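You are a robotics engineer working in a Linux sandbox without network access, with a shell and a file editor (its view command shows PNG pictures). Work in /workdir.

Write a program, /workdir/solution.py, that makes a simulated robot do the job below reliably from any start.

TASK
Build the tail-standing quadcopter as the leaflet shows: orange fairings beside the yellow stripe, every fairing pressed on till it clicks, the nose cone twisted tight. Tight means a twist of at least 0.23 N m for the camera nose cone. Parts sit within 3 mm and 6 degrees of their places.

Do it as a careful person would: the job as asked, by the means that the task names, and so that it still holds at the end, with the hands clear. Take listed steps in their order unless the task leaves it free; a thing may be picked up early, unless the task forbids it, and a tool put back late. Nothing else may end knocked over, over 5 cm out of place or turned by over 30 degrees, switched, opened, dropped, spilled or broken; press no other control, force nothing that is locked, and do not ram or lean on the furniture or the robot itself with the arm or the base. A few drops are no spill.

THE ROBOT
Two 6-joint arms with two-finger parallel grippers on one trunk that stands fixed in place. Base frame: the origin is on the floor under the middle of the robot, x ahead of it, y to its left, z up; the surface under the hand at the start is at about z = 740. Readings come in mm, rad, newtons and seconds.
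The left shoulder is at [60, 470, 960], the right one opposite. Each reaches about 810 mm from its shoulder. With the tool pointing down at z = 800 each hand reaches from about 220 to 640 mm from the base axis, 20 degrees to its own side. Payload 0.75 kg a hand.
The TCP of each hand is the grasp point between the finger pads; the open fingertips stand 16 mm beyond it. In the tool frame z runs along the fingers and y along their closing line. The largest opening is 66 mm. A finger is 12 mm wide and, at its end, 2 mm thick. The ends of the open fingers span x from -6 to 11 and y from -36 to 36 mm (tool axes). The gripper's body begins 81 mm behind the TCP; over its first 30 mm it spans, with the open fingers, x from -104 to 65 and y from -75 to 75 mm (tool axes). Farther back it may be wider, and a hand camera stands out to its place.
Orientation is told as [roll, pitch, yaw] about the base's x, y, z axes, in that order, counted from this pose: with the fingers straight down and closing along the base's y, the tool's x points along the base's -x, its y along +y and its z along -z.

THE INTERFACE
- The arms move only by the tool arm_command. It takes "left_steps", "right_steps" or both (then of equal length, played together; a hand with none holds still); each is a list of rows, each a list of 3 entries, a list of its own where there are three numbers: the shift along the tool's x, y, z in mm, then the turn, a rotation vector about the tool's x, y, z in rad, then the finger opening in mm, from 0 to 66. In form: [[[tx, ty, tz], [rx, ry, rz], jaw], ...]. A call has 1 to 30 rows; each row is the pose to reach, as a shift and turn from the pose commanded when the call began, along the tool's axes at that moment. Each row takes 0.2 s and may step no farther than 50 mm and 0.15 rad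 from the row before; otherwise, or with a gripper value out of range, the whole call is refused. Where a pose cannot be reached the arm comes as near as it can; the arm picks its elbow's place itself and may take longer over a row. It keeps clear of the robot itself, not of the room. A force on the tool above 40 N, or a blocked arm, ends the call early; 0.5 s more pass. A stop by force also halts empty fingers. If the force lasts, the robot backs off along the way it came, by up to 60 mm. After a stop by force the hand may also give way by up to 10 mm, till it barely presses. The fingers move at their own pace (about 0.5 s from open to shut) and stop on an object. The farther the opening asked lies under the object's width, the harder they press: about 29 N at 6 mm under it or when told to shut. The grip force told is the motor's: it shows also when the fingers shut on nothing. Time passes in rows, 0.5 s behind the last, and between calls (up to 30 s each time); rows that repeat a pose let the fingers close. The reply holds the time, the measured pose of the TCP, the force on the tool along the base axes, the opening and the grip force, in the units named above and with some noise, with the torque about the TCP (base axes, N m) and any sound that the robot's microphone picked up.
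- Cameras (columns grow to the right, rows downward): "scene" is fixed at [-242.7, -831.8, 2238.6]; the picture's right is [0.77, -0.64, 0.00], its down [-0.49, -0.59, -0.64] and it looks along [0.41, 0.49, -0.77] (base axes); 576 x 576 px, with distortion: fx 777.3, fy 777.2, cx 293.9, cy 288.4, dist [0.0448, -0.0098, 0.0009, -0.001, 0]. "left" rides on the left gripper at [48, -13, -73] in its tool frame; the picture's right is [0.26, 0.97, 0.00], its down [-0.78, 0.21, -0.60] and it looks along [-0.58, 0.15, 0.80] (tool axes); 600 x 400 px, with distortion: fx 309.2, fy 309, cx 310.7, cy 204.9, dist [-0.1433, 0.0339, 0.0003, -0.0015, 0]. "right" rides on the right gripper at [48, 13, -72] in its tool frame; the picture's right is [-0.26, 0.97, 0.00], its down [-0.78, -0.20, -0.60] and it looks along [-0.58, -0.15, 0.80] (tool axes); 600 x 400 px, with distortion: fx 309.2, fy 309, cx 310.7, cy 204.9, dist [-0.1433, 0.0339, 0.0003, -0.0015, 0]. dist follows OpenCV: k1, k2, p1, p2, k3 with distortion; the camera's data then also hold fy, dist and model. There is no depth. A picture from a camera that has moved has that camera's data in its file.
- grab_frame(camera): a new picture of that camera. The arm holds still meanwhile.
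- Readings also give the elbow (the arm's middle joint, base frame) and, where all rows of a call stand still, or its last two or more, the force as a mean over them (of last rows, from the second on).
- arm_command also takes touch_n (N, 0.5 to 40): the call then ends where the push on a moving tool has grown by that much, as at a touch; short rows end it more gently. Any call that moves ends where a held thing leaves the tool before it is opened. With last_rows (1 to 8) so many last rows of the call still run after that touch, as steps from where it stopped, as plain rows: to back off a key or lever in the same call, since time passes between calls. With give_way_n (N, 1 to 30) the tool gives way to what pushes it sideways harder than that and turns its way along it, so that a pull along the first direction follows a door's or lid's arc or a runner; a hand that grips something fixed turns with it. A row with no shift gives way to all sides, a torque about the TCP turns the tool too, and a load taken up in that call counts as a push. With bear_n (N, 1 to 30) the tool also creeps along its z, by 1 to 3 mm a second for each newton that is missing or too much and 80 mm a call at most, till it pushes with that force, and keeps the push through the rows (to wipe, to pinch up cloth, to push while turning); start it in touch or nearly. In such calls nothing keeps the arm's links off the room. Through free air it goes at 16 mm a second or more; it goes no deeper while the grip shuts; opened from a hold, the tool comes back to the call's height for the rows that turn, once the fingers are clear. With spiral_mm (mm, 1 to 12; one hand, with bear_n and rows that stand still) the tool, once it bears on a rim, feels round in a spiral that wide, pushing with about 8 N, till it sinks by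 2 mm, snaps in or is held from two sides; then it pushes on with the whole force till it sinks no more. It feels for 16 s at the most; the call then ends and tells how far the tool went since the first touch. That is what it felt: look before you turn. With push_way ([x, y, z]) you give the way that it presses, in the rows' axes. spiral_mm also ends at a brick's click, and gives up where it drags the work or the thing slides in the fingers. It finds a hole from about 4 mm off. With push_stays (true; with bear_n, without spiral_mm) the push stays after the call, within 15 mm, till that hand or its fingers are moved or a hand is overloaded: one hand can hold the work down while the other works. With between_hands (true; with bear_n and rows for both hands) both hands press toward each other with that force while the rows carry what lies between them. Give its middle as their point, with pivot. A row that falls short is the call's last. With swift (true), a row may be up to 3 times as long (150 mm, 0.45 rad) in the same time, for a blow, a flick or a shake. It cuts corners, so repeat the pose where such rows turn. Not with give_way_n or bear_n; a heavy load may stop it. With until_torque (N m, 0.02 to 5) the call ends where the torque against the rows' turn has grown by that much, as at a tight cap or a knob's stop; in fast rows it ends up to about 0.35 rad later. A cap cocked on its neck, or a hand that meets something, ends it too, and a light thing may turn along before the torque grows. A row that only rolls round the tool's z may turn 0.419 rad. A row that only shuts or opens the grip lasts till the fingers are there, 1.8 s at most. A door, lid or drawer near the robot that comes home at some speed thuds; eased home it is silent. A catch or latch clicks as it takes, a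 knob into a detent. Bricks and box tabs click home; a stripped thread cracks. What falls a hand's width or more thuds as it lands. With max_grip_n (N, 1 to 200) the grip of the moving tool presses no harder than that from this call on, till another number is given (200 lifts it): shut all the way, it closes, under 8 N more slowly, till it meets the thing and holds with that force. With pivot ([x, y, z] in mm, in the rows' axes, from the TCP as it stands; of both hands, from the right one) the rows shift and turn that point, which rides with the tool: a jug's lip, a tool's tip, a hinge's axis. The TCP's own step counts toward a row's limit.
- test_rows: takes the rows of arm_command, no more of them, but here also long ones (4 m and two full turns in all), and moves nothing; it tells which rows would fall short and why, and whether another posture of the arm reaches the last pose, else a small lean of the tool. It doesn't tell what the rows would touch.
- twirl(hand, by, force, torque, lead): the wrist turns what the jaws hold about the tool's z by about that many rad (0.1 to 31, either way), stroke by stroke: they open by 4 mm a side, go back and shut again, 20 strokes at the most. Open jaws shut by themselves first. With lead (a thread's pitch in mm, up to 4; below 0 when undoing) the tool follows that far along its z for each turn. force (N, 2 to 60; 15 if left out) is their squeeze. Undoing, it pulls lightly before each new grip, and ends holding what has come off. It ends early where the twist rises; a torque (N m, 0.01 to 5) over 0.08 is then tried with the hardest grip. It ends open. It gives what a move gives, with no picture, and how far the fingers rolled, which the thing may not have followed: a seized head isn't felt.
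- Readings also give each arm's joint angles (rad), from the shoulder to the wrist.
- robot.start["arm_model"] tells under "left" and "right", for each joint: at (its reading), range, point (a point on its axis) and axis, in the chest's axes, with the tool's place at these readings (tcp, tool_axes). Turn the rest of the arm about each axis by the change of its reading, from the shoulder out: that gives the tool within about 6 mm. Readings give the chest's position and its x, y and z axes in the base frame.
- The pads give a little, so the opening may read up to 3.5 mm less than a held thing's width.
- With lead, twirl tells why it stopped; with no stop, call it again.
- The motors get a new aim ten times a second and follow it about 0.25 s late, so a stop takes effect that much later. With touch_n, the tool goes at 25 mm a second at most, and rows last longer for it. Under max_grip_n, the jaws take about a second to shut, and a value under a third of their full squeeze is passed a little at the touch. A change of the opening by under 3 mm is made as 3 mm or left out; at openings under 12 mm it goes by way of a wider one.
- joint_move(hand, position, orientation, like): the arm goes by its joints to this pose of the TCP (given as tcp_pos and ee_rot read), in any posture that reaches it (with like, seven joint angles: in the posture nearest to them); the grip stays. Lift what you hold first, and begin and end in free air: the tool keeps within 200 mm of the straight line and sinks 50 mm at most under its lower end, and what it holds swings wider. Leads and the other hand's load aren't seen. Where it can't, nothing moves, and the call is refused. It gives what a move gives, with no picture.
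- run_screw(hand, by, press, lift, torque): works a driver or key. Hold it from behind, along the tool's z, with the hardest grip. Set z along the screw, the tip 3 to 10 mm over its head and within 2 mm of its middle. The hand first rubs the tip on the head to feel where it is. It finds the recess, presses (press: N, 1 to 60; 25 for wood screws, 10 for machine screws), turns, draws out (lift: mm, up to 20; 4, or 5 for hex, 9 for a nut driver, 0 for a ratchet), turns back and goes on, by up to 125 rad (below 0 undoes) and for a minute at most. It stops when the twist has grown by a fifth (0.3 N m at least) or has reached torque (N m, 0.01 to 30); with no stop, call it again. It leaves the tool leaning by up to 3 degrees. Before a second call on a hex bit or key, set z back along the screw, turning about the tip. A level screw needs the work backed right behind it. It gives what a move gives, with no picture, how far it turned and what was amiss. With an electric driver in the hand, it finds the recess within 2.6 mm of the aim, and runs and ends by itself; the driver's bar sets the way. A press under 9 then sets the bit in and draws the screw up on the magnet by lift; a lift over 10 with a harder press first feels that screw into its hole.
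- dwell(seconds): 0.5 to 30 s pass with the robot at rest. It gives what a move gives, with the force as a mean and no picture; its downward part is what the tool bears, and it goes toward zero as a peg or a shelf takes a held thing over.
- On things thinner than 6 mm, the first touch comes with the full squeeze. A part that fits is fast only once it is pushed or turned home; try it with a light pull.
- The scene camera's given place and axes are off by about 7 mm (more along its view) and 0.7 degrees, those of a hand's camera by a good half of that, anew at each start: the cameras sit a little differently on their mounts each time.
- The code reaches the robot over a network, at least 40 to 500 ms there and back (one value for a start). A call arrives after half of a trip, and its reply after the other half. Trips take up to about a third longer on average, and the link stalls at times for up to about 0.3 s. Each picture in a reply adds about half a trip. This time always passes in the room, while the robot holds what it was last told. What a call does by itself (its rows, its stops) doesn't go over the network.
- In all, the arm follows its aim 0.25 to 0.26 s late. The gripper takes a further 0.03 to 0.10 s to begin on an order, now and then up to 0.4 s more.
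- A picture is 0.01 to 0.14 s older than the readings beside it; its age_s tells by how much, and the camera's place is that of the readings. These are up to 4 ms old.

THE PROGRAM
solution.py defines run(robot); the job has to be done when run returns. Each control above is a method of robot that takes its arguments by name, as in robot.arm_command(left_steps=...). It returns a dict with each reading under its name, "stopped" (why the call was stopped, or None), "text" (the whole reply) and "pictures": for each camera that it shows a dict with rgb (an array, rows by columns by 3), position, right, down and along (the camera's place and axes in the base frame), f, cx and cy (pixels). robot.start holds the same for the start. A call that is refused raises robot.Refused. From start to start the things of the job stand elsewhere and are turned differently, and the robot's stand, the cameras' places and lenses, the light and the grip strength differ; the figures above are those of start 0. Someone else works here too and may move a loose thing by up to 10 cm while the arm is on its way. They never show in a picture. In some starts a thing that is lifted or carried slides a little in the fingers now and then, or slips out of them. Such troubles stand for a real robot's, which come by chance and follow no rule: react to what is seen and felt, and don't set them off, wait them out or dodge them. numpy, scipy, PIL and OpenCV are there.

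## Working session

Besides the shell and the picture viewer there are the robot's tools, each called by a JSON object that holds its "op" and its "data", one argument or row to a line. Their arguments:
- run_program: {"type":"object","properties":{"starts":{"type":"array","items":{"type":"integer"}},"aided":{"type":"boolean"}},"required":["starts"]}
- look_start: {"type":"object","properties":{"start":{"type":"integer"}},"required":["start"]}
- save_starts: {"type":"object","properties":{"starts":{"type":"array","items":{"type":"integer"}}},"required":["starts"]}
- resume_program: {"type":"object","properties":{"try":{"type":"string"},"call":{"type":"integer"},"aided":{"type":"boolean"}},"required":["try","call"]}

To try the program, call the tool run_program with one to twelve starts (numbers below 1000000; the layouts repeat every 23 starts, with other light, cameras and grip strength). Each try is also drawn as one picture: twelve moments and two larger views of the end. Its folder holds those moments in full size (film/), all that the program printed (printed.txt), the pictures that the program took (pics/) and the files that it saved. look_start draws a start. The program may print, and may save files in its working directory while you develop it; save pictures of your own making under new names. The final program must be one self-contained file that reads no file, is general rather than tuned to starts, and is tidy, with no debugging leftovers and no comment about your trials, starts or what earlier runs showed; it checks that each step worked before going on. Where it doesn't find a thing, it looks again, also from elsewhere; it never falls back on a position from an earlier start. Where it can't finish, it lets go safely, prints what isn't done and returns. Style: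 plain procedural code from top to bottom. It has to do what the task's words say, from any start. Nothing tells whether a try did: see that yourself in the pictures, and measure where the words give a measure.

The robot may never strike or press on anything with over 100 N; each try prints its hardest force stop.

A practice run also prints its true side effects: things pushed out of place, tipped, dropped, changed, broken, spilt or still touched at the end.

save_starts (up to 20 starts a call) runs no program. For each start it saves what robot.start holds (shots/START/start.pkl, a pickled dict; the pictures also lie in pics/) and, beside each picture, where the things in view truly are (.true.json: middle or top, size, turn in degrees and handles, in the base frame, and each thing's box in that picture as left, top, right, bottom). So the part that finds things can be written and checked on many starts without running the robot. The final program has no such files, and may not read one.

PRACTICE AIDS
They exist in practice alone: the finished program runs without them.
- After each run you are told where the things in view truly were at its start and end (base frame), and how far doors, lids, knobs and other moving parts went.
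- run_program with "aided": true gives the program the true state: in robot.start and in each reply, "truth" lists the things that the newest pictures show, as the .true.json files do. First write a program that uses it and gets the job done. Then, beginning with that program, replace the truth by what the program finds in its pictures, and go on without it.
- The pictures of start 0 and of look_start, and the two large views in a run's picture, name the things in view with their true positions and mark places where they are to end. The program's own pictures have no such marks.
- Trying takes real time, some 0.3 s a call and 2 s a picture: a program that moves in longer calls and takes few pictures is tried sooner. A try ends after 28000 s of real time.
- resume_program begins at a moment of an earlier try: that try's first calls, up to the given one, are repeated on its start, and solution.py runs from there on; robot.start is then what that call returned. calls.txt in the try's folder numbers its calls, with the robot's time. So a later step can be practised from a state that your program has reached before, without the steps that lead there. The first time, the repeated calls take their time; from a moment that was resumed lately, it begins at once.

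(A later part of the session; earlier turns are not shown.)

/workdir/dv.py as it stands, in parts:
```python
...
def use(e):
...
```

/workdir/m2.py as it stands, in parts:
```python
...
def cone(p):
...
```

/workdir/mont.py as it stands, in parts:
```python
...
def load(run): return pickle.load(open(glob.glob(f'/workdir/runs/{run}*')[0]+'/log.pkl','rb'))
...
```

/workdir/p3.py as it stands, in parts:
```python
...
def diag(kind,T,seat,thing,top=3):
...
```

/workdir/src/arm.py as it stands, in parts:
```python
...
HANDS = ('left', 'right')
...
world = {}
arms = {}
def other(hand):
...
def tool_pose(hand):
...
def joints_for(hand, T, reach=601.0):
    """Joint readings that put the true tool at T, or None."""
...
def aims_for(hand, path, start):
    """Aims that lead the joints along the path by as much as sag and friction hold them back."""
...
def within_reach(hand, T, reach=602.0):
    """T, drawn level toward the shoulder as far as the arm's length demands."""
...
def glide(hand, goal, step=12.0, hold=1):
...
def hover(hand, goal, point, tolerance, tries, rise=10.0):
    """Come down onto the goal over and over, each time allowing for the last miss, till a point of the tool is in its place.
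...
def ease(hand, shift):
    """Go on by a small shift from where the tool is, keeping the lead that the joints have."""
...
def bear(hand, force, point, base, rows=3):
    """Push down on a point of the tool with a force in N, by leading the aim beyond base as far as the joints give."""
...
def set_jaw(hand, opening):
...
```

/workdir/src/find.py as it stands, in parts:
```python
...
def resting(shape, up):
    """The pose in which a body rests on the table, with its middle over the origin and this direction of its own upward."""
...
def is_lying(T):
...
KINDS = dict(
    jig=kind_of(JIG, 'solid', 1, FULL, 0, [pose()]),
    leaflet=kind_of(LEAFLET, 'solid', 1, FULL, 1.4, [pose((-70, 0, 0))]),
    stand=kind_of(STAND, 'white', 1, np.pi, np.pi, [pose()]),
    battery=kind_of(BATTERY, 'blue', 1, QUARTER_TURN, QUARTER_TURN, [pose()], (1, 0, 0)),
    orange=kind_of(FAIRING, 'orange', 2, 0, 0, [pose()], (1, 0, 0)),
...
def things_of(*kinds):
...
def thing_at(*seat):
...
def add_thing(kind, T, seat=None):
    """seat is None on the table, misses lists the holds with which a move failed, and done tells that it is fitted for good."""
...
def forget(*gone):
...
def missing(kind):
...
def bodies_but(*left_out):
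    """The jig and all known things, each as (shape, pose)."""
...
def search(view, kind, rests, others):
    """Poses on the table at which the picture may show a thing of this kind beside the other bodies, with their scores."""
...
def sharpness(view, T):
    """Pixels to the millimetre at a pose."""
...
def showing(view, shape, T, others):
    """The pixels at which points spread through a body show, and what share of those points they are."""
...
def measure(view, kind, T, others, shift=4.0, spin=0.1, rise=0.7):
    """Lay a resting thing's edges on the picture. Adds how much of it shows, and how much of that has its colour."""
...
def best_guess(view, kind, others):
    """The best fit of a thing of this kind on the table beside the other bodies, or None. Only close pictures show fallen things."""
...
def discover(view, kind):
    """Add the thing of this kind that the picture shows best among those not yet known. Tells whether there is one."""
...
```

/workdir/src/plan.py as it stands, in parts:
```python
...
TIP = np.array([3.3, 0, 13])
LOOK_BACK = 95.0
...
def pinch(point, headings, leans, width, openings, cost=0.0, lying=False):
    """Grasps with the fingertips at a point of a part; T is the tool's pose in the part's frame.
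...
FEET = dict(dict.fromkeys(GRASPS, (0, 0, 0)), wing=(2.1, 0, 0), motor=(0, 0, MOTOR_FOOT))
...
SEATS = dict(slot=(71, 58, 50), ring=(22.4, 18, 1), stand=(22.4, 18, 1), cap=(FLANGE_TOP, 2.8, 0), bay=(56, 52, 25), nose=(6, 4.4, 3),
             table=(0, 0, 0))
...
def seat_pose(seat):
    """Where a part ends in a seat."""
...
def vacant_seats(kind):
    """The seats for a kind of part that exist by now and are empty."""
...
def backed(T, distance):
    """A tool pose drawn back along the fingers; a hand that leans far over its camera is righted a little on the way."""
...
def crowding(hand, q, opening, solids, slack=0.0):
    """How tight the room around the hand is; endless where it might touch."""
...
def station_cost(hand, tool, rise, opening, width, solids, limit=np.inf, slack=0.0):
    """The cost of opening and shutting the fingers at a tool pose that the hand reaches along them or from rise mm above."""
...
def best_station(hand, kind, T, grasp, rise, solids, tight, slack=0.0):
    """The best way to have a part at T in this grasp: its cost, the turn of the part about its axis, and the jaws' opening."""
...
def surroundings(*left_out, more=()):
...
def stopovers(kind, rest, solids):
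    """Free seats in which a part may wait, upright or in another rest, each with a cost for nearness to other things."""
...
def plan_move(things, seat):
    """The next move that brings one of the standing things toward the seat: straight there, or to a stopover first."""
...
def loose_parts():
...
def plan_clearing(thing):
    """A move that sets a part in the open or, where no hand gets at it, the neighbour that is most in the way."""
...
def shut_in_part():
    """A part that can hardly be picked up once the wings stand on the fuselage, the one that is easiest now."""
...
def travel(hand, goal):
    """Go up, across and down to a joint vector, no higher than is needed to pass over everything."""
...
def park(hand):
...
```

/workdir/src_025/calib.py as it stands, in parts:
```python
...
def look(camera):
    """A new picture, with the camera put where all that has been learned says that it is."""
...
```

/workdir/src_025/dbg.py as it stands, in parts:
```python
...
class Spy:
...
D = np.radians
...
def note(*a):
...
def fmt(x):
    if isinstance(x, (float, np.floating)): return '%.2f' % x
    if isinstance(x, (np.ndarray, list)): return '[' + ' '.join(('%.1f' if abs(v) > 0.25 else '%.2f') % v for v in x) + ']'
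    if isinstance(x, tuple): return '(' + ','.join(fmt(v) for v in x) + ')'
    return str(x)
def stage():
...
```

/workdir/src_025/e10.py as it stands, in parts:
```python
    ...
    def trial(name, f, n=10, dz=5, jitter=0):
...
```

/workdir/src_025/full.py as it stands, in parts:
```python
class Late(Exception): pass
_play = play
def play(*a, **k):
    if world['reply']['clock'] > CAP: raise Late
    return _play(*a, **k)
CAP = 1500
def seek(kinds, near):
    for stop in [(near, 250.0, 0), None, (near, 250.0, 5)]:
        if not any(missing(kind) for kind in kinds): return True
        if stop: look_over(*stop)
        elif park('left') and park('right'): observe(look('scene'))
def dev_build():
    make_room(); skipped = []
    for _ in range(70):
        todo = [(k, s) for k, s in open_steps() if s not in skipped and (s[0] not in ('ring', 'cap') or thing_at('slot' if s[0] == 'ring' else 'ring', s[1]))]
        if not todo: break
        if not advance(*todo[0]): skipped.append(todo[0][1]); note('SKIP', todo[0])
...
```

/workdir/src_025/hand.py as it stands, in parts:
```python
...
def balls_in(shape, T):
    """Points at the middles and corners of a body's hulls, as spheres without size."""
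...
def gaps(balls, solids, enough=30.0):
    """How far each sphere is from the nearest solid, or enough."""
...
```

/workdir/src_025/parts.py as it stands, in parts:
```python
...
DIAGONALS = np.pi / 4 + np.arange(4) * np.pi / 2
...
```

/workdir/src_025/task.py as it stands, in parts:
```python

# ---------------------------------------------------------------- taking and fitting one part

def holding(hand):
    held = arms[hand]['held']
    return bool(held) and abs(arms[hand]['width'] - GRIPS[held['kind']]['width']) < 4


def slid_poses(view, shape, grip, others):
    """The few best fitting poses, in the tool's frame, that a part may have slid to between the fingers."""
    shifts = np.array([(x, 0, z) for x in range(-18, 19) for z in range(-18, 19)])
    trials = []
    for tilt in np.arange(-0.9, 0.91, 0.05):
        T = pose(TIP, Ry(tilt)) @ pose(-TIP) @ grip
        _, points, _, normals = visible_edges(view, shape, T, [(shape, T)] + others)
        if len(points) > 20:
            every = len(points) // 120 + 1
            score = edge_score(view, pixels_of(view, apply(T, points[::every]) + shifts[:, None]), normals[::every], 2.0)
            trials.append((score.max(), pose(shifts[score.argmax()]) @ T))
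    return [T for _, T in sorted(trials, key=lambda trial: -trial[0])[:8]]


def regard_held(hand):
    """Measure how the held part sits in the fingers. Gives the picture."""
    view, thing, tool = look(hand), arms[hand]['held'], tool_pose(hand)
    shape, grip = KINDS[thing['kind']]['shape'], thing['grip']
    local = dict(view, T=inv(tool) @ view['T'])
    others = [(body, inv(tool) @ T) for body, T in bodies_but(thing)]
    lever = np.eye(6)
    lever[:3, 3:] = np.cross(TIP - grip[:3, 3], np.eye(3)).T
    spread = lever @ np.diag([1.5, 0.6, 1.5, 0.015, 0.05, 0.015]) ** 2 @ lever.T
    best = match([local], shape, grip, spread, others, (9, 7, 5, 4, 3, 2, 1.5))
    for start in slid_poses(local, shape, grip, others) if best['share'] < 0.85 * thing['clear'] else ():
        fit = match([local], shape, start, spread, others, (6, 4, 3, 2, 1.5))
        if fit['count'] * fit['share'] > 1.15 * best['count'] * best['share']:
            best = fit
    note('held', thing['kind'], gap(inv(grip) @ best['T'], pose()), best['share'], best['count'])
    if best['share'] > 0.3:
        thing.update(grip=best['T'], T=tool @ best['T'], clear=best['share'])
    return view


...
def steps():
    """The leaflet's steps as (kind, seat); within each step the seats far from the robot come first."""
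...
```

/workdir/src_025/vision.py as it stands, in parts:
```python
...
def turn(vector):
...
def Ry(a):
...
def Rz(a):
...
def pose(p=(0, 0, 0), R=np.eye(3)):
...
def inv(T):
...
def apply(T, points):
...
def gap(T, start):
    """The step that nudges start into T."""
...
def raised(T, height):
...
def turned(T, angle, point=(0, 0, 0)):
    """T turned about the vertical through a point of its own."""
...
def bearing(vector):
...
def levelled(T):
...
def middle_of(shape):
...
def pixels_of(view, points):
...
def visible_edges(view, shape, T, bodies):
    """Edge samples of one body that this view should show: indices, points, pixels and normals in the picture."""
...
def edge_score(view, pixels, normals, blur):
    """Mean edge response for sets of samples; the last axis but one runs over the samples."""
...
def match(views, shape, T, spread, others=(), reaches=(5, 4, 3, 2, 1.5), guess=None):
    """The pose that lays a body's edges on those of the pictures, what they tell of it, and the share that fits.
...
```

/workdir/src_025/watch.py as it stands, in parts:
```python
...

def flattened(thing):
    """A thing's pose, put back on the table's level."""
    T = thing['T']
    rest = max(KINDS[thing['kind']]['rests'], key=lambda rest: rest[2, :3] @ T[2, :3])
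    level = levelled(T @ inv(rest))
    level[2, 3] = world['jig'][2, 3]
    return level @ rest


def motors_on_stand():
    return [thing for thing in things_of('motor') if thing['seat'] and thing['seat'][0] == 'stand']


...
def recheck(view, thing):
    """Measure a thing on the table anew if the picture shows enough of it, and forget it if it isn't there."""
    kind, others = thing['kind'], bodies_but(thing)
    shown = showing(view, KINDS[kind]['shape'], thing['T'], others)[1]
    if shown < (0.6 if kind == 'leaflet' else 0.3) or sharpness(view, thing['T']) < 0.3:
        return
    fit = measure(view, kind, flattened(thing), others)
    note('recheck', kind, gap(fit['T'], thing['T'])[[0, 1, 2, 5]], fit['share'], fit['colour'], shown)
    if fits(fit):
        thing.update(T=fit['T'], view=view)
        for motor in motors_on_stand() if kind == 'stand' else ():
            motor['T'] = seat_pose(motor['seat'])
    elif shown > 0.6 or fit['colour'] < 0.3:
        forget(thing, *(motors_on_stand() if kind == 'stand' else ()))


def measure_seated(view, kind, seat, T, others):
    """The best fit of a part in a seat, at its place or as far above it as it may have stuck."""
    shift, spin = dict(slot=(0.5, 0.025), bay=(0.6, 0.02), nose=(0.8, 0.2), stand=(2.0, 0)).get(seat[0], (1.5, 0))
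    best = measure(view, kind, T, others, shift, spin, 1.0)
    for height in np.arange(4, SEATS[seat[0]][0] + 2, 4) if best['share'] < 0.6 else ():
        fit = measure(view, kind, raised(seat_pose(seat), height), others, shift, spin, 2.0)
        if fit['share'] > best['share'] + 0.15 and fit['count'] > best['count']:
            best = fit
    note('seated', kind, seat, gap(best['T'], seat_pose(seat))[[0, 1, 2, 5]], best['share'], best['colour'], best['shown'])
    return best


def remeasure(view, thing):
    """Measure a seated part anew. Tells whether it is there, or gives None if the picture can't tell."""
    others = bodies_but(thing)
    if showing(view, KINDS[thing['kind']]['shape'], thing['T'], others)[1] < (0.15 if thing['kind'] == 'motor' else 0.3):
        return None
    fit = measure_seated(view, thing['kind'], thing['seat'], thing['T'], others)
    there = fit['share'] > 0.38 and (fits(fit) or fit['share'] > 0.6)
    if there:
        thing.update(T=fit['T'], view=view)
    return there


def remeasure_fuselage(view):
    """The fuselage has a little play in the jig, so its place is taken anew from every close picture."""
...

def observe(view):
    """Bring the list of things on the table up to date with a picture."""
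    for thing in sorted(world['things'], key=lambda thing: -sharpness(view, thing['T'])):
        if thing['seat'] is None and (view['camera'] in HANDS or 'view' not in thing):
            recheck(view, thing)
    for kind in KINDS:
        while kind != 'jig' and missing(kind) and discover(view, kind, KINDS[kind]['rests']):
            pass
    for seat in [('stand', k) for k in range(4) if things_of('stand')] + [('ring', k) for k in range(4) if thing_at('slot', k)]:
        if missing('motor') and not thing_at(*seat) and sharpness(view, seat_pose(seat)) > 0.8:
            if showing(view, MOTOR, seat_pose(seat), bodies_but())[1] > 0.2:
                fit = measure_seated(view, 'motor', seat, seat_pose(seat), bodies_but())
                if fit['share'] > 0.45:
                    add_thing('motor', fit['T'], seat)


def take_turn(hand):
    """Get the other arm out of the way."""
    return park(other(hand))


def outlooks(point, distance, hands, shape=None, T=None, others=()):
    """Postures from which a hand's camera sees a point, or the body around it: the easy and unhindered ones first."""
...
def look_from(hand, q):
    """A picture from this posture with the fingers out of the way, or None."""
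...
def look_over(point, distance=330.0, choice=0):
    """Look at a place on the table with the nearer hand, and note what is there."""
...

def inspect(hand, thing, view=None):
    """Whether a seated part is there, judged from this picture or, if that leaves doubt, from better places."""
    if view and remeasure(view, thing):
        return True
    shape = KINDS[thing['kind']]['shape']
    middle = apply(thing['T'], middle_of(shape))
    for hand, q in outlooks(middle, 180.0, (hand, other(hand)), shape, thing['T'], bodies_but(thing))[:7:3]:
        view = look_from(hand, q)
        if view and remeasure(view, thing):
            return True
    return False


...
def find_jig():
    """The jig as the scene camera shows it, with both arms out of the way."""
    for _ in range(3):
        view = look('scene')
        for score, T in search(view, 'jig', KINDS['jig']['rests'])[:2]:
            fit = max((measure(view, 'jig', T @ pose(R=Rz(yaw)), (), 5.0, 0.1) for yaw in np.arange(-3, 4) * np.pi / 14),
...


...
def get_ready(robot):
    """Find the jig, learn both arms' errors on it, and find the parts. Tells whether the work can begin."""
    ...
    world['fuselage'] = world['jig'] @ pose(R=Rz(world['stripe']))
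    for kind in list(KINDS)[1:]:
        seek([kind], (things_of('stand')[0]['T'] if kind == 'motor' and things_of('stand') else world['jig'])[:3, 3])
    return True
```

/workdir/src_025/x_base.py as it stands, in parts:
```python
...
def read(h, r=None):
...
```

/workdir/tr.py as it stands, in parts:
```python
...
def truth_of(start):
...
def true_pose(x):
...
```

```bash
cd /workdir && python3 - <<'E'
def sub(path, old, new, count=1):
    s=open(path).read()
    assert s.count(old)>=1, (path, old[:60])
    open(path,'w').write(s.replace(old,new,count))
def between(path, a, b, new):
    s=open(path).read(); i=s.index(a); j=s.index(b,i) if b else len(s)
    open(path,'w').write(s[:i]+new+s[j:])
f='src/watch.py'
between(f,'def flattened(','def motors_on_stand','''def rest_of(thing):
    return max(KINDS[thing['kind']]['rests'], key=lambda rest: rest[2, :3] @ thing['T'][2, :3])


def flattened(thing):
    """A thing's pose, put back on the table's level."""
    level = levelled(thing['T'] @ inv(rest_of(thing)))
    level[2, 3] = world['jig'][2, 3]
    return level @ rest_of(thing)


''')
sub(f,"        thing.update(T=fit['T'], view=view)\n        for motor","        thing.update(T=fit['T'], view=view, fit=fit)\n        for motor")
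sub(f,'''def measure_seated(''','''def reconsider(view, thing):
    """A thing on the table whose edges fit poorly may have fallen over: take the pose that fits clearly better, if there is one."""
    fit = best_guess(view, thing['kind'], bodies_but(thing)) if thing['fit']['share'] < 0.5 else None
    if fit and fit['count'] > 1.25 * thing['fit']['count'] + 10:
        note('reconsidered', thing['kind'], gap(fit['T'], thing['T']))
        thing.update(T=fit['T'], fit=fit)


def face_cone(view, cone):
    """Only its lens tells how the cone is turned, so all turns are tried."""
    others = bodies_but(cone)
    trials = [measure(view, 'cone', turned(cone['T'], angle), others, 0.5, 0.15) for angle in np.arange(20) * np.pi / 10]
    cone['T'] = max(trials, key=lambda fit: fit['count'] * (1.4 - 0.4 / max(fit['share'], 0.01)))['T']


def measure_seated(''')
sub(f,"[1] < (0.15 if thing['kind'] == 'motor' else 0.3):","[1] < least_shown(thing['kind']):")
sub(f,'''def remeasure(view''','''def least_shown(kind):
    """How much of a seated part must show for it to be judged; motors and the battery are mostly sunk in their seats."""
    return dict(motor=0.15, battery=0.12).get(kind, 0.3)


def is_home(thing):
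    off = gap(thing['T'], seat_pose(thing['seat']))
    return off[2] < 4.5 and abs(off[5]) < 0.08 if thing['kind'] == 'cone' else off[2] < 2


def remeasure(view''')
between(f,'def observe(','def take_turn','''def discover_seated(view, kind, seat):
    """Add the part that the picture shows in a seat that was thought to be empty, if there is one."""
    T, others = seat_pose(seat), bodies_but()
    if sharpness(view, T) > 0.8 and showing(view, KINDS[kind]['shape'], T, others)[1] > 1.3 * least_shown(kind):
        fit = measure_seated(view, kind, seat, T, others)
        if fit['share'] > 0.45 and (kind == 'motor' or fit['colour'] > 0.7):
            thing = add_thing(kind, fit['T'], seat)
            thing['done'] = seat[0] in ('slot', 'ring', 'bay') and is_home(thing)


def observe(view):
    """Bring the list of things up to date with a picture."""
    for thing in sorted(world['things'], key=lambda thing: -sharpness(view, thing['T'])):
        if thing['seat'] is None and (view['camera'] in HANDS or 'view' not in thing):
            recheck(view, thing)
    for kind in list(KINDS)[1:]:
        for seat in vacant_seats(kind):
            if missing(kind):
                discover_seated(view, kind, seat)
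        while missing(kind) and discover(view, kind):
            pass


''')
between(f,'def seek(','def inspect(','''def hints(kind):
    """Places at which the scene camera, with both arms out of the way, shows something like a thing of this kind."""
    if not (park('left') and park('right')):
        return []
    view, places = look('scene'), []
    observe(view)
    for _, T in search(view, kind, KINDS[kind]['rests'], bodies_but()) if missing(kind) else ():
        place = apply(T, middle_of(KINDS[kind]['shape']))
        if all(np.linalg.norm(place - known) > 70 for known in places):
            places.append(place)
    return places[:3]


def seek(kind, near):
    """Look for the missing things of a kind: near a place, where the scene camera hints at them, and then all over the table."""
    places = sorted(itertools.product((350, 530, 700), range(-450, 451, 180)), key=lambda place: np.linalg.norm(near[:2] - place))
    if missing(kind):
        look_over(near, 250.0)
    hinted = hints(kind) if missing(kind) else []
    stops = [(place, 230.0, choice) for choice in (0, 5) for place in hinted] + [(near, 230.0, 5)]
    for stop in stops + [(place, 330.0, 0) for place in places] + [(place, 240.0, 6) for place in places]:
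        if missing(kind):
            look_over(*stop)


''')
sub(f,"search(view, 'jig', KINDS['jig']['rests'])[:2]","search(view, 'jig', KINDS['jig']['rests'], [])[:2]")
sub(f,'''    for kind in list(KINDS)[1:]:
        seek([kind], (things''','''    world['ready'] = True
    for kind in list(KINDS)[1:]:
        seek(kind, (things''')

open('src/task.py','w').write('''

# ---------------------------------------------------------------- taking and fitting one part

def holding(hand):
    held = arms[hand]['held']
    return bool(held) and 0.6 * held['grasp']['width'] < arms[hand]['width'] < held['grasp']['width'] + 4


def slid_poses(view, shape, grip, others):
    """The few best fitting poses, in the tool's frame, that a part may have slid to between the fingers."""
    shifts = np.array([(x, 0, z) for x in range(-18, 19) for z in range(-18, 19)])
    trials = []
    for tilt in np.arange(-0.9, 0.91, 0.05):
        T = pose(TIP, Ry(tilt)) @ pose(-TIP) @ grip
        _, points, _, normals = visible_edges(view, shape, T, [(shape, T)] + others)
        if len(points) > 20:
            every = len(points) // 120 + 1
            score = edge_score(view, pixels_of(view, apply(T, points[::every]) + shifts[:, None]), normals[::every], 2.0)
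            trials.append((score.max(), pose(shifts[score.argmax()]) @ T))
    return [T for _, T in sorted(trials, key=lambda trial: -trial[0])[:8]]


def regard_held(hand):
    """Measure how the held part sits in the fingers. Gives the picture."""
    view, thing, tool = look(hand), arms[hand]['held'], tool_pose(hand)
    shape, grip = KINDS[thing['kind']]['shape'], thing['grip']
    local = dict(view, T=inv(tool) @ view['T'])
    others = [(body, inv(tool) @ T) for body, T in bodies_but(thing)]
    lever = np.eye(6)
    lever[:3, 3:] = np.cross(TIP - grip[:3, 3], np.eye(3)).T
    spread = lever @ np.diag([1.5, 0.6, 1.5, 0.015, 0.05, 0.015]) ** 2 @ lever.T
    best = match([local], shape, grip, spread, others, (9, 7, 5, 4, 3, 2, 1.5))
    if best['share'] < 0.85 * thing['clear']:
        slid = [match([local], shape, start, spread, others, (6, 4, 3, 2, 1.5)) for start in slid_poses(local, shape, grip, others)]
        best = max([best] + [fit for fit in slid if fit['count'] > 1.2 * best['count'] + 10], key=lambda fit: fit['count'] * fit['share'])
    note('held', thing['kind'], gap(inv(grip) @ best['T'], pose()), best['share'], best['count'])
    if best['share'] > 0.3:
        thing.update(grip=best['T'], T=tool @ best['T'], clear=best['share'])
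    return view


def withdraw(hand):
    start = tool_pose(hand)
    for _ in range(2):
        if glide(hand, backed(start, LOOK_BACK), 15.0):
            break


def let_go(hand, opening):
    """Open the fingers and draw them back."""
    arms[hand]['held'] = None
    set_jaw(hand, opening)
    withdraw(hand)


def give_up_lost(hand):
    """The part has left the fingers: get clear and look for it."""
    thing, spot = arms[hand]['held'], tool_pose(hand)[:3, 3]
    note('LOST', thing['kind'], spot)
    let_go(hand, thing['grasp']['openings'][1])
    forget(thing)
    observe(look(hand))
    seek(thing['kind'], spot)


def sighted(hand, thing):
    """Take a picture of the thing that the hand is about to grip. Tells whether it was measured in it."""
    view = look(hand)
    if thing['seat'] is None or thing['seat'][0] == 'stand':
        observe(view)
    if not any(thing is known for known in world['things']):
        return False
    if thing['seat'] and remeasure(view, thing) is False and not thing['done']:
        forget(thing)
        return False
    if thing['seat'] is None and thing.get('view') is view:
        reconsider(view, thing)
    if thing['kind'] == 'cone' and not thing['done'] and not is_lying(thing['T']):
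        face_cone(view, thing)
    return thing.get('view') is view


def grasp_pose(thing, grasp):
    return (levelled(thing['T']) if thing['seat'] else thing['T']) @ grasp['T']


def approach(hand, thing, grasp, opening):
    """Bring the open fingers around a part, looking at it twice on the way. Tells whether they got there."""
    planned = thing['T']
    q = joints_for(hand, backed(grasp_pose(thing, grasp), LOOK_BACK), 603.0)
    arms[hand]['jaw'] = 66.0
    if q is None or not (take_turn(hand) and travel(hand, q)):
        return False
    for distance in (40, 0):
        if not sighted(hand, thing):
            note('not sighted', thing['kind'])
            break
        goal, moved = grasp_pose(thing, grasp), gap(thing['T'], planned)
        cost = station_cost(hand, goal, 8, opening, grasp['width'], surroundings(thing), slack=1.5)
        if np.linalg.norm(moved[:3]) > 25 or np.linalg.norm(moved[3:]) > 0.35 or cost == np.inf:
            note('replan', thing['kind'], moved, cost)
            break
        arms[hand]['jaw'] = opening
        if not glide(hand, backed(goal, distance) if distance else raised(goal, 5)):
            break
        if not distance and hover(hand, goal, TIP, 1.1, 4, 5.0):
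            return True
    withdraw(hand)
    return False


def squeezed(grip, kind, point):
    """A part's pose in the tool's frame after the shutting fingers have centred it and squared its flat faces."""
    if kind in ('wing', 'battery'):
        face = grip[:3, np.abs(grip[1, :2]).argmax()]
        grip = pose(TIP, turn(np.cross(face * np.sign(face[1]), [0, 1, 0]))) @ pose(-TIP) @ grip
    return pose((0, -apply(grip, point)[1], 0)) @ grip


def pick(move):
    """Grip a part and lift it clear. Tells whether it is held."""
    hand, thing, grasp = move['hand'], move['thing'], move['grasp']
    rim = SEATS[thing['seat'][0]][0] if thing['seat'] else 0
    if not approach(hand, thing, grasp, move['opening']):
        return False
    grip = squeezed(inv(tool_pose(hand)) @ thing['T'], thing['kind'], grasp['point'])
    set_jaw(hand, 0)
    note('gripped', thing['kind'], hand, arms[hand]['width'], world['reply'][hand + '_grasp_force'])
    if abs(arms[hand]['width'] - grasp['width']) > 4:
        let_go(hand, move['opening'])
        observe(look(hand))
        return False
    thing.update(grasp=grasp, grip=grip, seat=('hand', hand), clear=0.7, done=False)
    arms[hand]['held'] = thing
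    glide(hand, raised(tool_pose(hand), rim + 16), 5.0)
    return holding(hand)


def tool_for(hand, seat, spin, height):
    """The tool pose that puts the held part at a height above its place in a seat, turned about its own axis by spin."""
    return raised(seat_pose(seat) @ pose(R=Rz(spin)), height) @ inv(arms[hand]['held']['grip'])


def foot_of(hand):
    thing = arms[hand]['held']
    return apply(tool_pose(hand) @ thing['grip'], FEET[thing['kind']])


def foot_offset(hand, seat):
    """From the place of the held part's foot in the seat to where it is."""
    return foot_of(hand) - apply(seat_pose(seat), FEET[arms[hand]['held']['kind']])


def regard_seat(hand, seat):
    """Measure the held part and, in the same picture, what it is to go into."""
    view = regard_held(hand)
    if seat[0] in ('slot', 'bay', 'nose'):
        remeasure_fuselage(view)
    elif seat[0] in ('ring', 'cap'):
        remeasure(view, thing_at('slot' if seat[0] == 'ring' else 'ring', seat[1]))
    else:
        observe(view)


def station_for(hand, seat, solids):
    """Cost, turn and opening for placing the held part as it now sits in the fingers."""
    thing, (rim, _, free) = arms[hand]['held'], SEATS[seat[0]]
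    grasp = dict(thing['grasp'], T=inv(thing['grip']))
    return best_station(hand, thing['kind'], raised(seat_pose(seat), free), grasp, rim - free + 6, solids, 0.3, 0.7)


def placeable(hand, seat, spin, opening):
    thing, (rim, _, free) = arms[hand]['held'], SEATS[seat[0]]
    solids = surroundings(thing)
    if seat[0] == 'table' and gaps(balls_in(KINDS[thing['kind']]['shape'], seat_pose(seat)), solids).min() < 10:
        return False
    return station_cost(hand, tool_for(hand, seat, spin, free), rim - free + 3, opening, arms[hand]['width'], solids, slack=2.0) < np.inf


def seat_exists(seat):
    return seat[0] != 'stand' or bool(things_of('stand'))


def come_over(hand, seat):
    """Carry the held part to where the camera sees it over a seat. Gives the turn and the opening for placing it, or None."""
    for _ in range(3):
        cost, spin, opening = station_for(hand, seat, surroundings(arms[hand]['held']))
        if cost == np.inf:
            note('no station')
            return None
        q = joints_for(hand, within_reach(hand, backed(tool_for(hand, seat, spin, SEATS[seat[0]][0] + 12), 45)), 603.0)
        if q is None or not travel(hand, q) or not holding(hand):
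            return None
        regard_seat(hand, seat)
        if not seat_exists(seat):
            return None
        if placeable(hand, seat, spin, opening):
            return spin, opening
        note('not placeable')
    return None


def descend(hand, seat, height, step):
    """Lower the held part step by step to a height above its place. Gives how far it lags if it is held up, else 0."""
    expected = foot_offset(hand, seat)[2]
    while foot_offset(hand, seat)[2] > height + 0.7:
        depth = min(step, foot_offset(hand, seat)[2] - height + 1)
        expected -= depth
        if not ease(hand, (0, 0, -depth)):
            break
        if foot_offset(hand, seat)[2] - expected > 4.5:
            return foot_offset(hand, seat)[2] - expected
    return 0.0


def enter(hand, seat, spin, opening):
    """Bring the held part's foot into the mouth of a seat, trying around if it lands on the rim. Tells whether it is in."""
    thing = arms[hand]['held']
    rim, inside, _ = SEATS[seat[0]]
    spot = 0
    for _ in range(10):
        aside = 0.5 * np.sqrt(spot) * np.array([np.cos(2.4 * spot), np.sin(2.4 * spot), 0])
        goal = pose(aside) @ tool_for(hand, seat, spin, rim + 2)
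        if glide(hand, raised(goal, 9)) and hover(hand, goal, apply(thing['grip'], FEET[thing['kind']]), 0.5, 8):
            descend(hand, seat, inside - 1, 8.0)
        if not holding(hand):
            return False
        regard_seat(hand, seat)
        if not seat_exists(seat):
            return False
        miss = foot_offset(hand, seat)
        note('probe', seat, spot, miss @ seat_pose(seat)[:3, :3], world['reply'][hand + '_wrist_force'])
        if miss[2] < inside and np.hypot(*miss[:2]) < (5 if seat[0] in ('ring', 'stand') else 3):
            return True
        spot += np.hypot(*(miss - aside)[:2]) < 0.9
        glide(hand, raised(tool_pose(hand), rim + 4 - miss[2]), 4.0)
        if not placeable(hand, seat, spin, opening):
            note('not placeable')
            break
    return False


def centre_ring(hand, k):
    """A wing has play in its slot, and a motor passes between the jig's posts only with the ring brought to their middle."""
    across = world['jig'][:3, :3] @ Rz(world['stripe'] + DIAGONALS[k])[:, 1]
    for _ in range(4):
        off = (foot_of(hand) - world['jig'][:3, 3]) @ across
        note('ring off', off)
        if abs(off) < 1.1 or not ease(hand, -np.clip(off, -3, 3) * across):
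            break


def lead_down(hand, seat, opening):
    """Lead the part on down as far as the fingers have room. Tells whether it may be let go."""
    solids, start, free = surroundings(arms[hand]['held']), tool_pose(hand), SEATS[seat[0]][2]
    height, depth = foot_offset(hand, seat)[2], 0
    while depth < height + 1:
        q = joints_for(hand, raised(start, -depth - 2), 604.0)
        if q is None or crowding(hand, q, opening, solids) > 2.2:
            break
        depth += 2
    for _ in range(3):
        if seat[0] == 'ring':
            centre_ring(hand, seat[1])
        lag = descend(hand, seat, min(height - depth, free), 9.0 if seat[0] == 'ring' else 14.0)
        if foot_offset(hand, seat)[2] < free + 2.5:
            return True
        note('held up', foot_offset(hand, seat), lag)
        if not (lag and holding(hand) and ease(hand, (0, 0, lag))):
            break
    return False


def has_snapped():
    return 'snap' in world['heard'] or 'click' in world['heard']


def press(hand):
    """Push the held fairing down, ever harder, till it is heard to snap on. Tells whether it did."""
    base, point = arms[hand]['aim'].copy(), arms[hand]['held']['grip'][:3, 3]
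    for force in (12, 18, 23, 28, 32):
        if has_snapped() or not bear(hand, force, point, base):
            break
        note('press', force, world['heard'][:30], world['reply'][hand + '_wrist_force'])
    if not arms[hand]['adrift']:
        bear(hand, 0, point, base)
    return has_snapped()


def set_down(hand, seat, spin, opening):
    """Stand or lay the held part on the table and look how it came to rest."""
    thing = arms[hand]['held']
    if not (glide(hand, tool_for(hand, seat, spin, 15)) and glide(hand, tool_for(hand, seat, spin, 4), 3.0)
            and ease(hand, (0, 0, -foot_offset(hand, seat)[2] - 2))):
        return False
    thing.update(T=tool_pose(hand) @ thing['grip'] @ pose(R=Rz(-spin)), seat=None)
    thing['T'] = flattened(thing)
    let_go(hand, opening)
    observe(look(hand))
    return True


def fit_in(hand, seat, spin, opening):
    """Put the held part into a seat, let go and check that it is home."""
    thing = arms[hand]['held']
    world['heard'] = ''
    if not (enter(hand, seat, spin, opening) and lead_down(hand, seat, opening) and (seat[0] != 'cap' or press(hand))):
        if holding(hand) and seat_exists(seat):
            glide(hand, raised(tool_pose(hand), SEATS[seat[0]][0] + 10 - foot_offset(hand, seat)[2]), 4.0)
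        return False
    note('release', seat, foot_offset(hand, seat))
    thing.update(T=raised(seat_pose(seat) @ pose(R=Rz(spin)), 3 * (seat[0] == 'nose')), seat=seat)
    let_go(hand, opening)
    view = inspect(hand, thing, look(hand))
    if view and thing['kind'] == 'cone':
        face_cone(view, thing)
    thing['done'] = seat[0] == 'cap' or is_home(thing)
    if view is None and seat[0] != 'cap':
        forget(thing)
    note('fitted', seat, view is not None, thing['done'], gap(thing['T'], seat_pose(seat)))
    return True


def place(hand, seat):
    """Carry the held part to a seat and leave it there. Tells whether it was let go."""
    station = come_over(hand, seat)
    return station is not None and (set_down if seat[0] == 'table' else fit_in)(hand, seat, *station)


def set_aside(hand):
    """Put the held part in the nearest free place: upright or, failing that, as it hangs in the fingers."""
    thing, tool = arms[hand]['held'], tool_pose(hand)
    solids, best = surroundings(thing), (np.inf, None)
    for rest in (None, resting(KINDS[thing['kind']]['shape'], (tool @ thing['grip'])[2, :3])):
        for stop, cost in stopovers(thing['kind'], rest, solids):
            cost += np.linalg.norm((seat_pose(stop) - tool)[:3, 3]) / 300
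            if cost < best[0]:
                best = min(best, (cost + station_for(hand, stop, solids)[0], stop), key=lambda entry: entry[0])
        if best[1]:
            note('set aside', best[1], best[0])
            place(hand, best[1])
            return


def carry_out(move):
    """Make one move. Whatever goes wrong, the hand ends empty and the list of things is up to date."""
    hand, thing = move['hand'], move['thing']
    note('MOVE', thing['kind'], hand, move['seat'], move['cost'], np.degrees(np.arccos(-move['grasp']['T'][2, 2])), thing['T'][:3, 3])
    if not (pick(move) and place(hand, move['seat'])):
        thing['misses'].append(move['hold'])
    for _ in range(3):
        if holding(hand):
            set_aside(hand)
    if arms[hand]['held']:
        give_up_lost(hand)


# ---------------------------------------------------------------- twisting the nose cone

TIGHT_TWIST, SURE_TWIST, THREAD_DROP, CONE_WIDTH = 0.45, 0.72, 2.0, 54.5


def plan_stroke(cone):
    """The hand, first grasp and length of the best clockwise stroke that the cone can be given."""
    solids, step, best = surroundings(cone), np.pi / 36, (-np.inf, None)
    for hand, lean in itertools.product(HANDS, (33, 40, 46, 52)):
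        start = bearing(cone['T'][:3, 3] - arms[hand]['shoulder']) - bearing(cone['T'][:3, 0]) + 14 * step
        grasps = pinch((0, 0, 19), start - np.arange(29) * step, [lean], CONE_WIDTH, (66, 66))
        costs = [station_cost(hand, grasp_pose(cone, grasp), 10, 66, CONE_WIDTH, solids) for grasp in grasps]
        for first, count in itertools.product(range(17), range(4, 13)):
            worth = 0.5 * count - max(costs[first:first + count + 1])
            if worth > best[0]:
                best = worth, (hand, grasps[first], count * step)
    return best[1]


def stroke(hand, cone, length):
    """Shut the fingers on the cone and turn it clockwise till it resists. Gives the greatest twist that was felt."""
    set_jaw(hand, 0)
    start, axis, twist = tool_pose(hand), cone['T'][:3, 3], 0.0
    angles = np.arange(0.04, length, 0.04)
    path = [joints_for(hand, pose(axis - [0, 0, THREAD_DROP * angle], Rz(-angle)) @ pose(-axis) @ start, 604.5) for angle in angles]
    aims = aims_for(hand, list(itertools.takewhile(lambda q: q is not None, path)), arms[hand]['q'])
    while aims and twist < SURE_TWIST and abs(arms[hand]['width'] - CONE_WIDTH) < 4:
        count = 1 if twist > TIGHT_TWIST else 2
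        if not play(hand, aims[:count], hold=2):
            break
        aims, twist = aims[count:], max(twist, world['reply'][hand + '_moment'][2])
        note('twist', np.degrees(gap(tool_pose(hand), start)[5]), world['reply'][hand + '_moment'][2], world['heard'][:30])
    cone['T'] = turned(cone['T'], gap(tool_pose(hand), start)[5])
    let_go(hand, 66)
    return twist


def tighten(cone):
    """Twist the cone stroke by stroke till it stops against a twist well over the one that is asked. Tells whether it did."""
    for _ in range(8):
        plan = plan_stroke(cone)
        if plan is None:
            return False
        hand, grasp, length = plan
        if approach(hand, cone, grasp, 66):
            before = cone['T']
            twist = stroke(hand, cone, length)
            if inspect(hand, cone, look(hand)) is None:
                return False
            note('stroke', hand, twist, np.degrees(bearing((inv(world['fuselage']) @ cone['T'])[:3, 0])), cone['T'][2, 3] - world['jig'][2, 3])
            if twist > SURE_TWIST or (twist > TIGHT_TWIST and abs(gap(cone['T'], before)[5]) < 0.1):
                return True
    return False


# ---------------------------------------------------------------- the job

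MOST_MISSES = 8


def make_room():
    """Before anything is built, set the parts in the open that the quadcopter would shut in."""
    for _ in range(8):
        thing = shut_in_part()
        move = thing and plan_clearing(thing)
        if not move:
            return
        carry_out(move)


def open_steps():
    return [(kind, seat) for kind, seat in steps() if not (thing_at(*seat) and thing_at(*seat)['done'])]


def plan_step(kind, seat):
    """The next move toward filling a seat, or None. Parts that have fallen over are stood up first."""
    for thing in loose_parts():
        move = is_lying(thing['T']) and len(thing['misses']) < MOST_MISSES and plan_clearing(thing)
        if move:
            return move
    earlier = [seat for _, seat in steps()[:steps().index((kind, seat))]]
    spare = [thing for thing in things_of(kind) if thing['seat'] not in earlier and not is_lying(thing['T'])]
    spare = [thing for thing in spare if thing['seat'] == seat] or spare
    spare = [thing for thing in spare if len(thing['misses']) < MOST_MISSES]
    return spare and (plan_move(spare, seat) or plan_clearing(spare[0]))


def advance(kind, seat):
    """Make one move toward filling a seat. Tells whether there is hope for it."""
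    move = plan_step(kind, seat)
    if move:
        carry_out(move)
        return True
    lacking = missing(kind)
    seek(kind, world['jig'][:3, 3])
    return missing(kind) < lacking


def build():
    """Do the leaflet's steps in their order. Gives a list of what isn't done."""
    make_room()
    for _ in range(70):
        if not (open_steps() and advance(*open_steps()[0])):
            break
        stage()
    if open_steps():
        return ['%s in %s %d' % (kind, *seat) for kind, seat in open_steps()]
    return [] if tighten(thing_at('nose', 0)) else ['twisting the nose cone tight']
''')
between(f,'def inspect(','# ------','''def inspect(hand, thing, view):
    """The picture in which a seated part is found: this one or, if it leaves doubt, one from a better place. Else None."""
    if remeasure(view, thing):
        return view
    shape = KINDS[thing['kind']]['shape']
    middle = apply(thing['T'], middle_of(shape))
    for hand, q in outlooks(middle, 180.0, (hand, other(hand)), shape, thing['T'], bodies_but(thing))[:7:3]:
        view = look_from(hand, q)
        if view and remeasure(view, thing):
            return view
    return None


''')
sub('src/dbg.py',"    if isinstance(x, tuple): return","    if isinstance(x, tuple) and len(x) == 16: return '%.0f,%.0f,%.0f,z%.1f' % (x[3], x[7], np.degrees(np.arctan2(x[4], x[0])), x[10])\n    if isinstance(x, tuple): return")
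open('src/full.py','w').write('''
class Late(Exception): pass
_play = play
def play(*a, **k):
    if world['reply']['clock'] > CAP: raise Late
    return _play(*a, **k)
CAP = 1900
@guarded
def run(robot):
    try:
        if not get_ready(Spy(robot)): return print('not ready')
        stage()
        print('undone', build())
        park('left'); park('right')
    except Late: print('late', len(open_steps()))
''')
E
./mk.sh dbg.py full.py; cat > p1.py <<'E'
from tr import *
NM={'wing':'wing','camera nose cone':'cone','blue battery':'battery','white fairing':'white','orange fairing':'orange','motor stand':'stand','wing motor':'motor'}
use(load('020_start24')[0]); world.update(ready=True,stripe=0.0)
LEAF={0:(682,56,-2),2:(764,35,3),4:(689,181,11),6:(680,215,-9),8:(660,130,11),9:(739,98,9),11:(691,130,17),13:(744,263,-6),15:(688,98,-1),16:(660,181,-4),18:(647,80,1),19:(690,48,14),22:(739,230,12),1:(714,100,16),3:(705,-46,3),5:(717,168,-4),7:(715,92,6),10:(687,197,2),12:(655,120,5),14:(703,69,15),17:(682,64,15),20:(766,169,3),21:(711,227,-13)}
def layout(n):
    world['things']=[]; M=[]
    for x in truth_of(n):
        if x['name']=='striped fuselage': world['jig']=world['fuselage']=true_pose(x)
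        elif x['name']=='wing motor': M.append(true_pose(x)[:3,3])
        elif x['name'] in NM: add_thing(NM[x['name']],true_pose(x))
    if not things_of('stand'):
        add_thing('stand',pose(np.mean(M,0)-[0,0,38],Rz(bearing(M[0]-M[-1]))) if len(M)>1 else pose((400,-240,740),Rz(1.5)))
    for k in range(4): add_thing('motor',seat_pose(('stand',k)),('stand',k))
    if n in LEAF: add_thing('leaflet',pose((*LEAF[n][:2],740),Rz(D(LEAF[n][2]))))
def show(m): return '%s%.0f:%.1f'%(m['hand'][0],np.degrees(np.arccos(-m['grasp']['T'][2,2])),m['cost'])
def fake(m):
    t=m['thing']; t['T']=seat_pose(m['seat']); t['seat']=None if m['seat'][0]=='table' else m['seat']; t['done']=True if t['seat'] else False
if __name__=='__main__':
  for n in map(int,sys.argv[1:]):
    layout(n); out=[]; t0=time.time()
    for k in range(6):
        t=shut_in_part()
        if t is None: break
        m=plan_clearing(t)
        if m is None: out.append('STUCK '+t['kind']); break
        out.append('[%s: %s %s %s]'%(t['kind'],m['thing']['kind'],show(m),fmt(m['seat'][1]))); fake(m)
    for kind,seat in steps():
        s=''
        for k in range(4):
            if thing_at(*seat): break
            m=plan_step(kind,seat)
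            if not m:
                s+='FAIL' if missing(kind)==0 else 'none'; T=[t for t in things_of(kind) if not t['done']]
                t=T[0] if T else add_thing(kind,pose()); t.update(seat=seat,T=seat_pose(seat),done=True); break
            s+=show(m)+' '; fake(m)
        c=[float(x.split(':')[1]) for x in s.split() if ':' in x]
        if 'FAIL' in s or 'none' in s or len(c)>2 or len(c)>1 and kind not in('wing','white') or c and max(c)>(4.6 if len(c)>1 else 2.8) or os.environ.get('V'): out.append(kind[0]+str(seat[1])+' '+s.strip())
    print(n,'%.0fs'%(time.time()-t0),'|'.join(out),flush=True)
E
(V=1 timeout 500 python3 p1.py 0 2 > p1a.txt &  timeout 500 python3 p1.py 15 5 > p1b.txt; wait); cat p1a.txt p1b.txt
```

```text
0 19s w0 l0:2.9 r38:0.4|w3 l0:3.0 l38:0.5|w1 l0:2.7 l20:0.1|w2 l10:2.9 r20:0.1|m0 l56:2.2|m3 r40:1.3|m1 r40:1.6|m2 r12:0.0|w0 r12:3.7 l51:1.2|w3 r51:1.4|o1 r51:1.6|o2 r12:0.0|b0 r33:0.2|c0 r33:0.2
2 18s w0 l0:2.9 r38:0.4|w3 l38:0.4|w1 l20:2.0|w2 l10:3.6 r20:0.1|m0 l51:0.8|m3 r40:1.1|m1 l46:0.5|m2 r12:0.0|w0 r12:4.4 l46:1.8|w3 r46:1.9|o1 r51:1.7|o2 r40:6.2|b0 r33:0.2|c0 r33:0.2
15 23s [white: battery r24:0.3 295,0,30,z1.0]|[orange: white r33:0.4 570,-480,0,z1.0]|STUCK orange|o2 FAIL
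5 16s 
```

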